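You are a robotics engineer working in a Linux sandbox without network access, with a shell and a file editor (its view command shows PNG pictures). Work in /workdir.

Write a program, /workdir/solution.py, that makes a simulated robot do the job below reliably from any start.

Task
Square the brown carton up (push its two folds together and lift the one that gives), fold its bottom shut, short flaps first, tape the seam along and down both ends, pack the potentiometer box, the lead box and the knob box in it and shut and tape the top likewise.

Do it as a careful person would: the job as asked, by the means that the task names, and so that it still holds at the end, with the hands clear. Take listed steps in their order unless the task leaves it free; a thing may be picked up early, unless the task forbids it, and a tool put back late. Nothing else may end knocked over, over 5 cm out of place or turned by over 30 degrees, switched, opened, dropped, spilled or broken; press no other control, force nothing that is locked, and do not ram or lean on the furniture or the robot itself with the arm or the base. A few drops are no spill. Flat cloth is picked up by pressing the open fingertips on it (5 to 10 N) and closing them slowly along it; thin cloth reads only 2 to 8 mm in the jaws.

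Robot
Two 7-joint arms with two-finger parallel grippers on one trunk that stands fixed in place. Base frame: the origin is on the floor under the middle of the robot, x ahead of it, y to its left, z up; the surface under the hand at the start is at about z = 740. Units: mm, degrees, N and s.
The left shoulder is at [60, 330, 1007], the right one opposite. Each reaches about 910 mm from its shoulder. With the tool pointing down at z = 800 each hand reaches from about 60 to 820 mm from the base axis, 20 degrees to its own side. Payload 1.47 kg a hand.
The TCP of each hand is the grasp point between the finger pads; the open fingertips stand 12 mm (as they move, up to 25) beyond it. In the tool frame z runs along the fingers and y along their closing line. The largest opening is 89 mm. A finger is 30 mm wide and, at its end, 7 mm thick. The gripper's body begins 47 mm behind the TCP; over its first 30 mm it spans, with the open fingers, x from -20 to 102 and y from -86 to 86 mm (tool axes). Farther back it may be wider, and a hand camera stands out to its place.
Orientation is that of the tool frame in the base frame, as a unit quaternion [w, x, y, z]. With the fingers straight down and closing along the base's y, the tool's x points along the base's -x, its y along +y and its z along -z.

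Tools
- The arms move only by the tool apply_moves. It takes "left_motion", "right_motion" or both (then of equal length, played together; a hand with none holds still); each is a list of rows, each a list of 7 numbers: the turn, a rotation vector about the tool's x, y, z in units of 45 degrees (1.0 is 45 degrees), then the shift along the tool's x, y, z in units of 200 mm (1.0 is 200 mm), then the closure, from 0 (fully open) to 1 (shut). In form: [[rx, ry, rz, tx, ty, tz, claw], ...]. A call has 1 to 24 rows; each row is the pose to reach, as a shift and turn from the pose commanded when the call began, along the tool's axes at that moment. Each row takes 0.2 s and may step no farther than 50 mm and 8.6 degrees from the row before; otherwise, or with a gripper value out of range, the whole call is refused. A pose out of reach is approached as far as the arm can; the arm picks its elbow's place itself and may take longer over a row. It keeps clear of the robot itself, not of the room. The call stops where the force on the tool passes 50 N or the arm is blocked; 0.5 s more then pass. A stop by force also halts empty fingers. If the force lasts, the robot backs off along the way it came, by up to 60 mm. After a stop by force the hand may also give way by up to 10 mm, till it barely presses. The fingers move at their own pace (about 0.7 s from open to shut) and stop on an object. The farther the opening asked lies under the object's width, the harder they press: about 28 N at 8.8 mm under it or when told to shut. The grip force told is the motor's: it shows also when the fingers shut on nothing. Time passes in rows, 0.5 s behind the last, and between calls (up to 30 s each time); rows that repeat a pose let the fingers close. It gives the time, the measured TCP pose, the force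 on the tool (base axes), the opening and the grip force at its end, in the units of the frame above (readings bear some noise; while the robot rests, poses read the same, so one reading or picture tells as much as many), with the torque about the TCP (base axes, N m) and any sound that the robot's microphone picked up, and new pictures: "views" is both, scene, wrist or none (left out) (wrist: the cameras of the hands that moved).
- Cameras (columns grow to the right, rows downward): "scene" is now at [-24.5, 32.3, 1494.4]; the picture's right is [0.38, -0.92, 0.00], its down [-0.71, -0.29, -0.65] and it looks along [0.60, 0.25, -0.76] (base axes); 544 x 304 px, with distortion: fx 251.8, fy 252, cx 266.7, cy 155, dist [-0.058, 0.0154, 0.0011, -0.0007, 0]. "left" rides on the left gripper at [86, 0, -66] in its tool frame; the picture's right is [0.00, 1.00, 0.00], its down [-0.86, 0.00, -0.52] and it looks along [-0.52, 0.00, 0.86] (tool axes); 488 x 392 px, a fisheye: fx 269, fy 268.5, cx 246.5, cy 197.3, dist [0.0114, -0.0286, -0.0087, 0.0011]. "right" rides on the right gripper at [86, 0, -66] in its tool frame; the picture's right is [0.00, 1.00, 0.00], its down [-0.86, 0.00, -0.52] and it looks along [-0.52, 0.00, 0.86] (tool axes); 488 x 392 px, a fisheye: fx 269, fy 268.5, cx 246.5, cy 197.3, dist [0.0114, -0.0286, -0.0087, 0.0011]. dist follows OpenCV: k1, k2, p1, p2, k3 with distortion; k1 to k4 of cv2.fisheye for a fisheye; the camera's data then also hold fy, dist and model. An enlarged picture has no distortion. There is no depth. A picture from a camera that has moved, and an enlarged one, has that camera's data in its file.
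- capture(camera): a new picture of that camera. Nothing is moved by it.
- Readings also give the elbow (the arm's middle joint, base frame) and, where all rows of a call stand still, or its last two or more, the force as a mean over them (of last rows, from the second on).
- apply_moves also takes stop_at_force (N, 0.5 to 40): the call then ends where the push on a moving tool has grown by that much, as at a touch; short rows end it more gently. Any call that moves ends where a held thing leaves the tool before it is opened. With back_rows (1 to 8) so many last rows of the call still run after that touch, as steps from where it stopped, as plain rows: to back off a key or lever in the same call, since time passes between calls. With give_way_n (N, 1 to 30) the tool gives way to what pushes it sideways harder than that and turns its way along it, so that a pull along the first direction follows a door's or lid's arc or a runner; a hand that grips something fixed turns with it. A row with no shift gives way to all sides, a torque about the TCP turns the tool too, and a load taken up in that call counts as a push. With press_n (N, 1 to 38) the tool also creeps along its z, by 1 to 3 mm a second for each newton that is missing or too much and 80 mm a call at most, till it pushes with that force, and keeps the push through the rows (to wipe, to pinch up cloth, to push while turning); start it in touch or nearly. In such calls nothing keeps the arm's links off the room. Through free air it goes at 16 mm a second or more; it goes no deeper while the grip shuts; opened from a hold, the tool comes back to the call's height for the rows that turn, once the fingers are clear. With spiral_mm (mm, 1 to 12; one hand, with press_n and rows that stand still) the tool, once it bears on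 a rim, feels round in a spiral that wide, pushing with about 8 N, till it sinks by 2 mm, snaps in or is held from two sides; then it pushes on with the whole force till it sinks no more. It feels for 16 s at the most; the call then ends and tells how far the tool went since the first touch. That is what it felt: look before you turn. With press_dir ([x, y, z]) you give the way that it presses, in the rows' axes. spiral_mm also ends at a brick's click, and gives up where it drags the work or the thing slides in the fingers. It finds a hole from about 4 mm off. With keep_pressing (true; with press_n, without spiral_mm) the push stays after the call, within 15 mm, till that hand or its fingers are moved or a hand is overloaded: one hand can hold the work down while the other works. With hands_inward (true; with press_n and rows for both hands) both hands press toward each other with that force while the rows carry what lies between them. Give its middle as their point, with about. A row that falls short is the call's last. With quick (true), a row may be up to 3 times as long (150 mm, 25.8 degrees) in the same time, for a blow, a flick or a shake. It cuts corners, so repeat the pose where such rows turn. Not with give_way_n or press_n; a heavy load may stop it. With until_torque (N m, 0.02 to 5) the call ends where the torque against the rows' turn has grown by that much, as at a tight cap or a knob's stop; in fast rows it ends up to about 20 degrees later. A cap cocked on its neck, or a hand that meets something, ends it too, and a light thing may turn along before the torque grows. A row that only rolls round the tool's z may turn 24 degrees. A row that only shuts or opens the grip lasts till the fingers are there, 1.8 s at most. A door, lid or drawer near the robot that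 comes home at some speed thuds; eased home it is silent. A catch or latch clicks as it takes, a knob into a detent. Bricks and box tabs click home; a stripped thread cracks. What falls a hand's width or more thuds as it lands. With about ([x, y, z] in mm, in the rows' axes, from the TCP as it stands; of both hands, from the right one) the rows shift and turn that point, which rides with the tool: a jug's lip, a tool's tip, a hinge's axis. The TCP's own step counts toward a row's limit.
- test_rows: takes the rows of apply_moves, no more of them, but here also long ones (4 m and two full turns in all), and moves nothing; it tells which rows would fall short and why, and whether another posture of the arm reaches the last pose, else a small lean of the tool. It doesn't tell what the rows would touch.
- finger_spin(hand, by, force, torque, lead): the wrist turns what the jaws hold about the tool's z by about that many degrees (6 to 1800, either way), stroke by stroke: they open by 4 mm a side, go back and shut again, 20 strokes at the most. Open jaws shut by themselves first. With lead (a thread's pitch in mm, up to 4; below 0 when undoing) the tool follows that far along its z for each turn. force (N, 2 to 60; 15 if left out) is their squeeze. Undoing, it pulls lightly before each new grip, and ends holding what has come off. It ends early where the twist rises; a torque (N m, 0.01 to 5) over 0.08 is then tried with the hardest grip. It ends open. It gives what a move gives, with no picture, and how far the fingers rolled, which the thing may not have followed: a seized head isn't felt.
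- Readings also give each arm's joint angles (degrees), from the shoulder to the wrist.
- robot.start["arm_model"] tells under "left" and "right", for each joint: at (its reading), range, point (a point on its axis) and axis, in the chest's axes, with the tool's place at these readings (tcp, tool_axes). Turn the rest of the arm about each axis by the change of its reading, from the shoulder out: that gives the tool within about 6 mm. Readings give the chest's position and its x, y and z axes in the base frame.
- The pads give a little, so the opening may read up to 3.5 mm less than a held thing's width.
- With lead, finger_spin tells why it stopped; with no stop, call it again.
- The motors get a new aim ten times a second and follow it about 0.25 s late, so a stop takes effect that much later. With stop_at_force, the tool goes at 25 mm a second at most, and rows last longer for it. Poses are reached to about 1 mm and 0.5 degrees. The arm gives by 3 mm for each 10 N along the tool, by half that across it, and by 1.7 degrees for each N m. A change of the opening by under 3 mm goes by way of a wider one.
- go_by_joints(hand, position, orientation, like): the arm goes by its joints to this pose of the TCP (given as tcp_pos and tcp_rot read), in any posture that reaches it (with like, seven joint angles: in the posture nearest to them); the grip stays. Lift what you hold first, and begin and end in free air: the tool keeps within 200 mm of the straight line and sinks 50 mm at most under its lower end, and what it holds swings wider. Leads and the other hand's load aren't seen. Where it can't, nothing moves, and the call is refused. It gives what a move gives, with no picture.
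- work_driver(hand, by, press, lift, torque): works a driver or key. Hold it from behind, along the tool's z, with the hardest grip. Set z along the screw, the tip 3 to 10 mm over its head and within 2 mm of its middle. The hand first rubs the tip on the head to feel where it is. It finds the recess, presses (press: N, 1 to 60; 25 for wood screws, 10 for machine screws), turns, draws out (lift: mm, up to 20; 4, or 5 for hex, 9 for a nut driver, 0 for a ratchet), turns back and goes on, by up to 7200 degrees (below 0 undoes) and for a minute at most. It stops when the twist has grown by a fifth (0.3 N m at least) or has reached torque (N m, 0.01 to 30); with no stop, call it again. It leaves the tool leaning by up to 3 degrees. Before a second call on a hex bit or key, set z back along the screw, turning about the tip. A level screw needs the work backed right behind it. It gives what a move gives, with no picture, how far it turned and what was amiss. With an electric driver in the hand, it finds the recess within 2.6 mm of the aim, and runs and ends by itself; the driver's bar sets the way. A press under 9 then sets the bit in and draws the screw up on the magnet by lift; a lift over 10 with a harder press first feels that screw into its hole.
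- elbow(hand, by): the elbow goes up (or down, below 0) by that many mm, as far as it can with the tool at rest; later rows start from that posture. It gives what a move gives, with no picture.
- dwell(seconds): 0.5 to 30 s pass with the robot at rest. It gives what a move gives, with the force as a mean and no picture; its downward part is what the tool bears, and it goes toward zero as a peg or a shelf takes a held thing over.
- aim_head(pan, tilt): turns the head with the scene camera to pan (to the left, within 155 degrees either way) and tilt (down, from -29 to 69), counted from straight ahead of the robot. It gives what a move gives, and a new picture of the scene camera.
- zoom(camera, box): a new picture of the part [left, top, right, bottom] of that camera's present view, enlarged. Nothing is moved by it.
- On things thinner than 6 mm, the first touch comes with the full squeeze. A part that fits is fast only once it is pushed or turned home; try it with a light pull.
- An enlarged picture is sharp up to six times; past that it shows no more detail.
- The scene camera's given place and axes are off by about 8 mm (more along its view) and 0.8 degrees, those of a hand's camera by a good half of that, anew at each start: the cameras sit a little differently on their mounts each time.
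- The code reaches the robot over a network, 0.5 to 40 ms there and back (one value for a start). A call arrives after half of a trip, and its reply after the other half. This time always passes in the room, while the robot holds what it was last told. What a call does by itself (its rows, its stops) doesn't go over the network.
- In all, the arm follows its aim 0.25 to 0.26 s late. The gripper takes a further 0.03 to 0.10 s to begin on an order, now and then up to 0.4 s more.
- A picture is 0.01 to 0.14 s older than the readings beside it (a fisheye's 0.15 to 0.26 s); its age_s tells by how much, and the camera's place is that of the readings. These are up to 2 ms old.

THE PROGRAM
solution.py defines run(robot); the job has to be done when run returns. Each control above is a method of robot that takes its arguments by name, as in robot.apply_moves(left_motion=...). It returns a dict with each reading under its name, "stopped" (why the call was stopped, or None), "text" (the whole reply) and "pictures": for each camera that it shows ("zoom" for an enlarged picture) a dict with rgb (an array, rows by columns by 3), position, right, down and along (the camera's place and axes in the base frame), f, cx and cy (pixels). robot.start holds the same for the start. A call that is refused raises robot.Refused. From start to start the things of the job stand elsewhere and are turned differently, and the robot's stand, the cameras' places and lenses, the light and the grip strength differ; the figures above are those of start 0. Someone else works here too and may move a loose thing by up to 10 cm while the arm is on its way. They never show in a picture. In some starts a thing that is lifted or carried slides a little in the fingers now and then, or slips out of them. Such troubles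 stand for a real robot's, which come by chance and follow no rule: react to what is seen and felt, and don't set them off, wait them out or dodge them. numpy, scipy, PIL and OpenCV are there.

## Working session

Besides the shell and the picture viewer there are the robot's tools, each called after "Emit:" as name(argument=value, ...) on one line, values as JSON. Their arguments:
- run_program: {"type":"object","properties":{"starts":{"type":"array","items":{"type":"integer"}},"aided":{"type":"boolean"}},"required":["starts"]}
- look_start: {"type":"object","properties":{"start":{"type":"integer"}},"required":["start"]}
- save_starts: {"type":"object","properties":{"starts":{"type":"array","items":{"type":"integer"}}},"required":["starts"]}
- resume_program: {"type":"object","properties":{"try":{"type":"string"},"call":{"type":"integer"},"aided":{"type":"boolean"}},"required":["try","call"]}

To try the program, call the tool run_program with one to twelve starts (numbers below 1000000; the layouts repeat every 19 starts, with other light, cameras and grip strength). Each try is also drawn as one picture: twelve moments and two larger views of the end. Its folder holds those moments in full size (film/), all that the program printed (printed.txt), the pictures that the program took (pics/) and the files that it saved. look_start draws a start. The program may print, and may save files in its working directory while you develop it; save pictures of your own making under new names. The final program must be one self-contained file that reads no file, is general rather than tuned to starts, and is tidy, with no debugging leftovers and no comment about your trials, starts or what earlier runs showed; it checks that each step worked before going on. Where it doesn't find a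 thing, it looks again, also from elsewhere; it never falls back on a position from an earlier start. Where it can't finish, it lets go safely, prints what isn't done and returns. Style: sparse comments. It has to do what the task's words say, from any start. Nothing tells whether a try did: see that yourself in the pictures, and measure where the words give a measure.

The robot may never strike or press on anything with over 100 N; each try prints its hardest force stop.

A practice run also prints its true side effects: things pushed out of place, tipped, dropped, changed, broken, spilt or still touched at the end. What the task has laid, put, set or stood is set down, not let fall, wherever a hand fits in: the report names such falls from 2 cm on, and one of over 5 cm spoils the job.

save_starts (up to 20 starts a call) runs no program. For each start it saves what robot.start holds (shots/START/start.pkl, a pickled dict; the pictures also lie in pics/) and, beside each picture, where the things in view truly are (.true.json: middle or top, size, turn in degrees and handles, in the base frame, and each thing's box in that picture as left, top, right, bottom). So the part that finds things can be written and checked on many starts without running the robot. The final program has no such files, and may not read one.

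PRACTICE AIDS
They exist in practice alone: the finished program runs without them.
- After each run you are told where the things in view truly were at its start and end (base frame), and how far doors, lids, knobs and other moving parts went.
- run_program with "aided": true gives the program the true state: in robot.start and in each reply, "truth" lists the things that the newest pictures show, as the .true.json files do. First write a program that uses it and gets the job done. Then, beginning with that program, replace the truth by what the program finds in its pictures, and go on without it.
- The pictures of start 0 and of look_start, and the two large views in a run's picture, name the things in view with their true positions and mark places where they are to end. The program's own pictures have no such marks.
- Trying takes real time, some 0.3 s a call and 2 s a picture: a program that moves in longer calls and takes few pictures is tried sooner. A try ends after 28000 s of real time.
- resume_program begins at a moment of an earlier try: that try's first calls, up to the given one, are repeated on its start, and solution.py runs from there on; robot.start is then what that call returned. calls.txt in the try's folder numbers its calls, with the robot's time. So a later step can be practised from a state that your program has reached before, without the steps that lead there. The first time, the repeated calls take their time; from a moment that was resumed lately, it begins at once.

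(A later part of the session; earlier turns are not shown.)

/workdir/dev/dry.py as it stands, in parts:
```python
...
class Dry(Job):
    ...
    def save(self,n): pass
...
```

View /tmp/top.png

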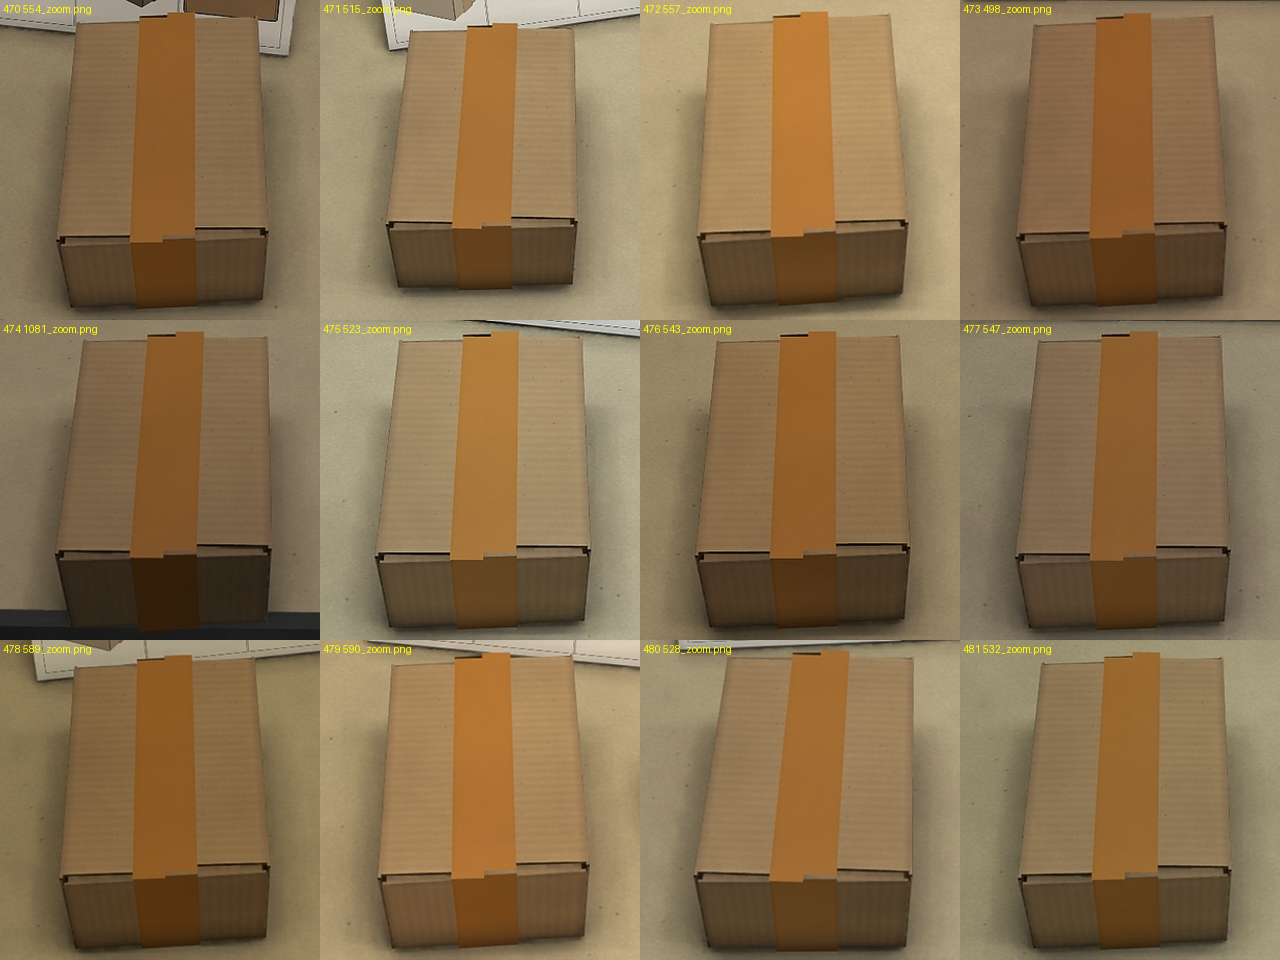

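View /tmp/in.png

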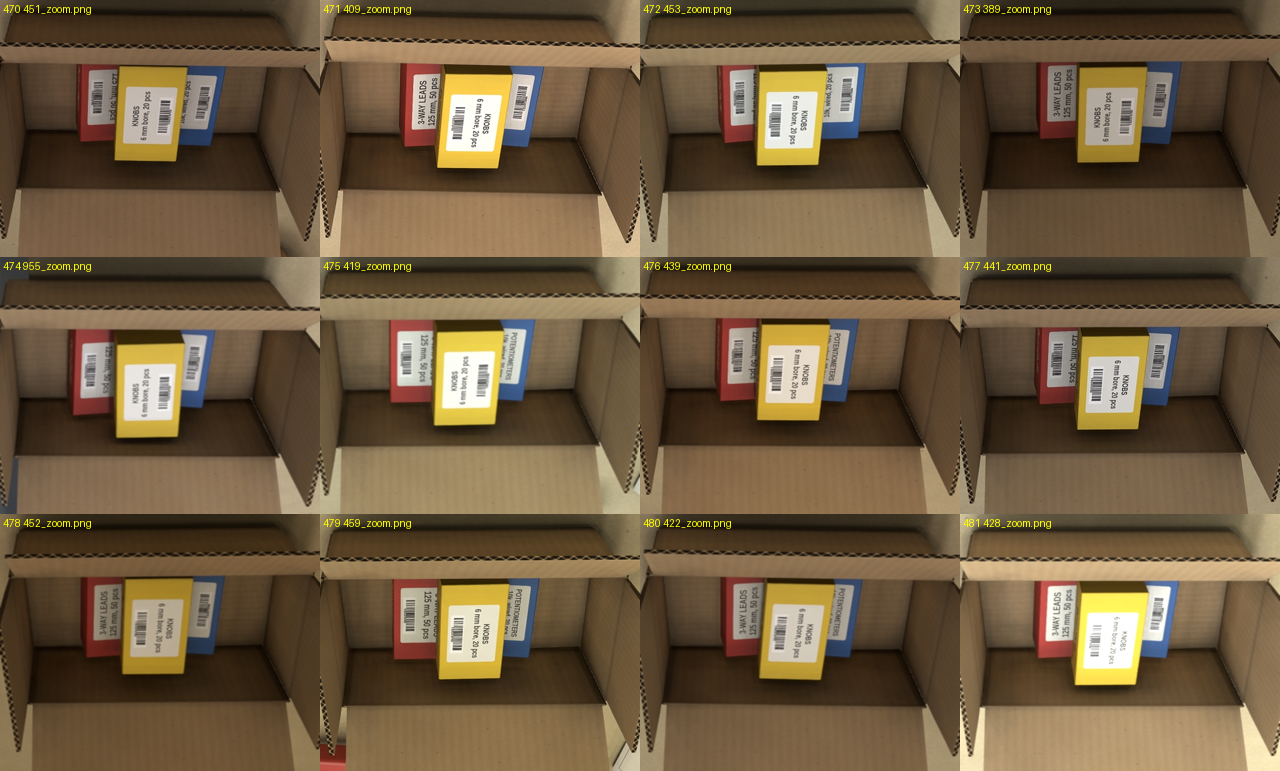

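View /tmp/bot096.png

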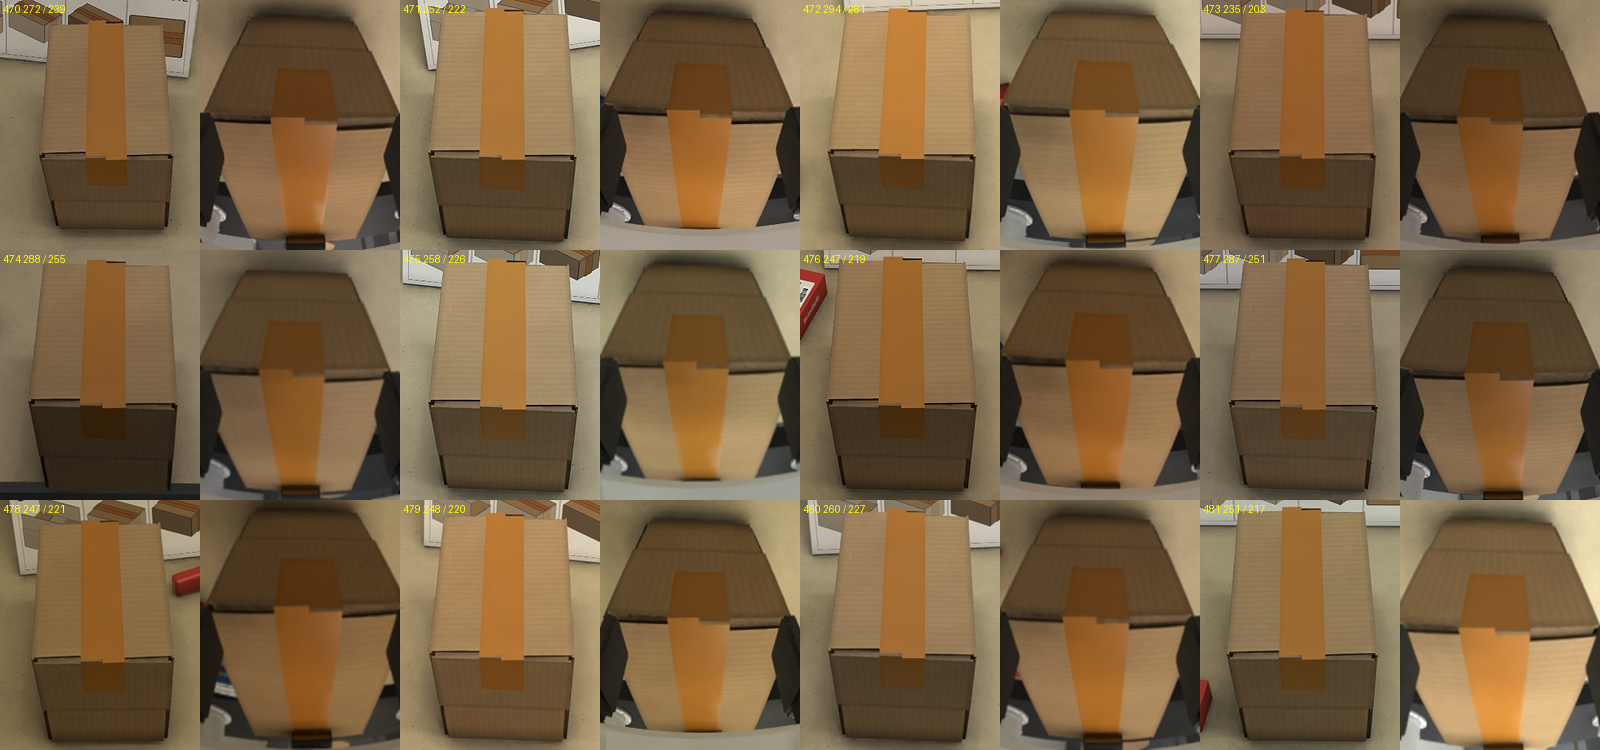

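View /tmp/far.png

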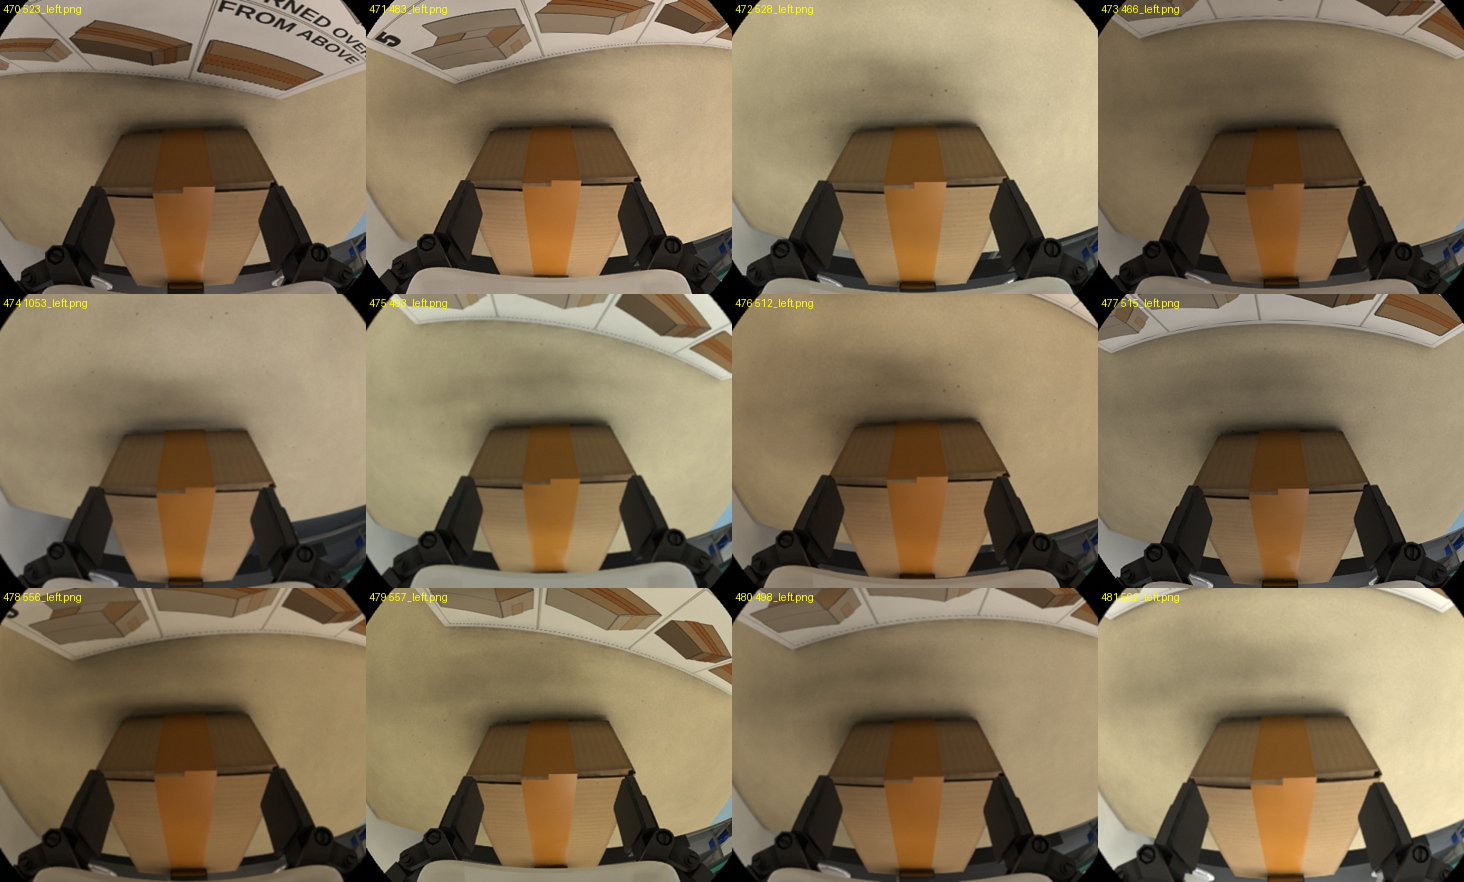

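```bash
cd /workdir; ls runs/096_start474/pics | grep png | sort -n | awk -F_ '$1>330 && $1<470' | tr '\n' ' '; echo; sed -n 320,385p runs/096_start474/calls.txt | awk '{printf "%s:%s ", $1, $4}'; echo; grep -n "def unmoved" -A16 solution.py; grep -n "def see_box" -A24 solution.py
```

```text
339_zoom.png 340_zoom.png 345_zoom.png 352_zoom.png 353_zoom.png 354_left.png 355_zoom.png 356_right.png 357_zoom.png 358_scene.png 359_zoom.png 360_zoom.png 361_scene.png 362_zoom.png 363_scene.png 364_zoom.png 369_left.png 370_zoom.png 371_zoom.png 375_scene.png 376_zoom.png 377_zoom.png 378_scene.png 379_zoom.png 380_scene.png 381_zoom.png 386_left.png 387_zoom.png 388_zoom.png 395_scene.png 396_zoom.png 397_zoom.png 398_scene.png 399_zoom.png 400_scene.png 401_zoom.png 406_left.png 407_zoom.png 408_zoom.png 412_scene.png 413_zoom.png 414_zoom.png 415_scene.png 416_zoom.png 417_scene.png 418_zoom.png 423_left.png 424_zoom.png 425_zoom.png 429_scene.png 430_zoom.png 431_zoom.png 432_scene.png 433_zoom.png 434_scene.png 435_zoom.png 440_left.png 441_zoom.png 442_zoom.png 446_scene.png 447_zoom.png 448_zoom.png 449_scene.png 450_zoom.png 451_scene.png 452_zoom.png 457_left.png 458_zoom.png 459_zoom.png 463_zoom.png 464_left.png 465_zoom.png 466_right.png 467_zoom.png 468_scene.png 469_zoom.png 
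320:zoom 321:zoom 322:capture 323:zoom 324:capture 325:zoom 326:go_by_joints 327:apply_moves 328:apply_moves 329:apply_moves 330:capture 331:zoom 332:zoom 333:apply_moves 334:apply_moves 335:go_by_joints 336:capture 337:zoom 338:zoom 339:capture 340:zoom 341:capture 342:zoom 343:go_by_joints 344:apply_moves 345:apply_moves 346:apply_moves 347:capture 348:zoom 349:zoom 350:apply_moves 351:apply_moves 352:apply_moves 353:apply_moves 354:apply_moves 355:go_by_joints 356:capture 357:zoom 358:zoom 359:capture 360:zoom 361:capture 362:zoom 363:go_by_joints 364:apply_moves 365:apply_moves 366:apply_moves 367:capture 368:zoom 369:zoom 370:apply_moves 371:apply_moves 372:go_by_joints 373:capture 374:zoom 375:zoom 376:capture 377:zoom 378:capture 379:zoom 380:go_by_joints 381:apply_moves 382:apply_moves 383:apply_moves 384:capture 385:zoom 
842:    def unmoved(self, hue, model, pose, cameras):
843-        for camera in cameras:
844-            values, share = self.eyes.measure(hue, model, pose, camera=camera)
845-            if share > 0.25 and alike(values, pose, 6 if camera == "scene" else 10):
846-                return True
847-        return False
848-
849-    def approach(self, paths, height=0.0):
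850-        """Takes the hands to the second waypoints of paths by the carton, anew if it is moved meanwhile; gives its frame."""
851-        A, steady = self.arms, False
852-        for _ in range(4):
853-            before, F = self.carton, frame_at(self.carton, height)
854-            for h, path in paths.items():
855-                A.prepare(h, from_above([framed(F, w) for w in path]))
856-            A.hover(frame=F, **{h: path[:2] for h, path in paths.items()})
857-            if steady or self.unmoved("brown", lambda: self.shape, before, ("scene", *paths)):
858-                return F
1510:    def see_box(self, name):
1511-        """The pose and the height of a box that lies on the table, or None."""
1512-        for height in (40, 52):
1513-            pose = self.eyes.find(BOXES[name], lambda: box_model(height), (500, 300, 0), turns=range(-90, 90, 10), known=False)
1514-            if pose is not None:
1515-                return pose, height
1516-        return None
1517-
1518-    def see_odd_box(self, name):
1519-        """The rough pose and the height of a box that stands on end or leans on something."""
1520-        pics = [self.eyes.look(camera) for camera in ("scene", "left")]
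1521-        fits = [(score, pose, height) for model, height in ((lambda: box_model(52), 62), (upright_box_model, 114))
1522-                for pose, score in likely_places(pics, BOXES[name], model, np.array([500.0, 300, 0]), range(-90, 90, 10))
1523-                if score > 0.35 and pose[1] > self.gun[1] + 170 and self.gap_to(frame_at(pose)[0][None]) > -50]
1524-        if not fits:
1525-            raise Failed(f"the {name} can't be seen")
1526-        return max(fits, key=lambda found: found[0])[1:]
1527-
1528-    def pull_box(self, name, box, height, others):
1529-        """Slides a box that can't be gripped as it is towards free room beside the carton."""
1530-        top, (origin, axes) = frame_at(box, height)[0], frame_at(self.carton)
1531-        outline = patch(-57, 57, -26, 26) @ turn(Z, box[2]).T + top
1532-
1533-        def cost(by):
1534-            x, y, _ = (top + by - origin) @ axes
```

```bash
cd /workdir; python3 - <<'E'
from PIL import Image, ImageDraw
n=['363_scene','364_zoom','369_left','370_zoom','371_zoom','387_zoom']
o=Image.new('RGB',(1350,600))
for k,f in enumerate(n):
    i=Image.open(f'runs/096_start474/pics/{f}.png').convert('RGB'); i.thumbnail((450,300)); ImageDraw.Draw(i).text((3,3),f,fill=(255,0,255)); o.paste(i,(k%3*450,k//3*300))
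o.save('/tmp/b474.png')
E
grep -n "job.attempt\|self.attempt(self.pack" solution.py | tail -4; python3 -m py_compile solution.py && echo compiles; grep -n -E "open\(|imwrite|truth|start [0-9]" solution.py
```

```text
1628:            self.attempt(self.pack, name, slots, tries=5)
1712:    steps = [("finding the things", job.attempt, job.survey),
1713:             ("squaring the carton up", job.attempt, job.square),
compiles
923:    def pop_open(self):
996:                self.pop_open()
```

View /tmp/b474.png

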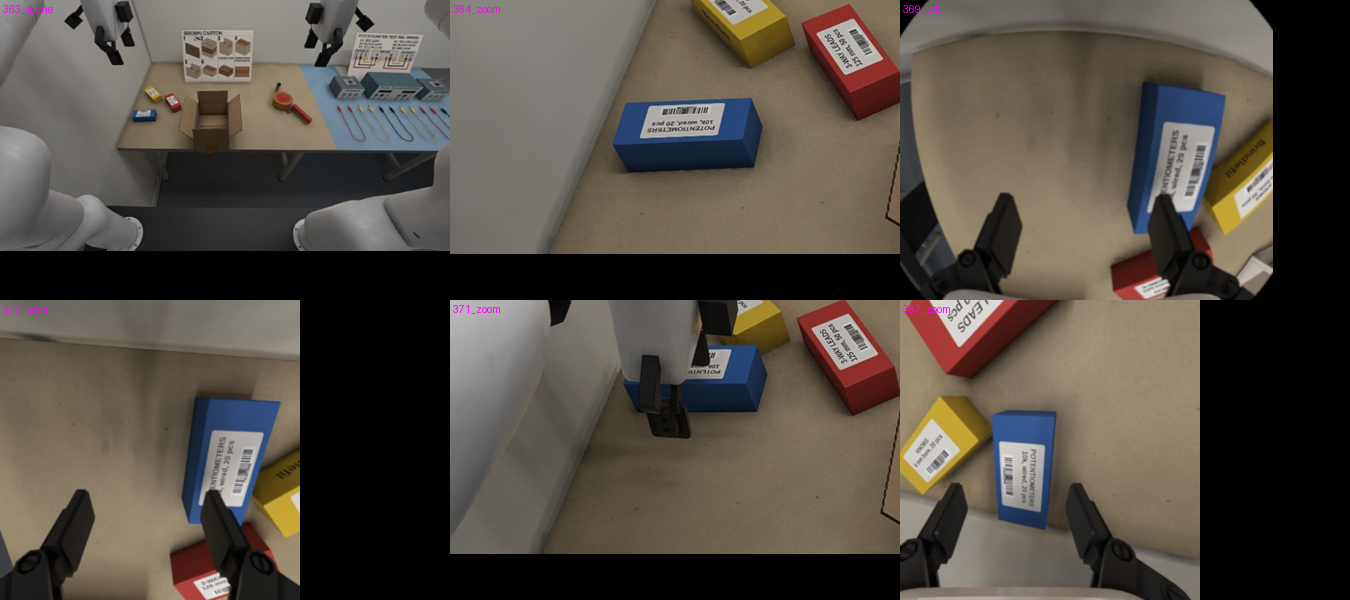

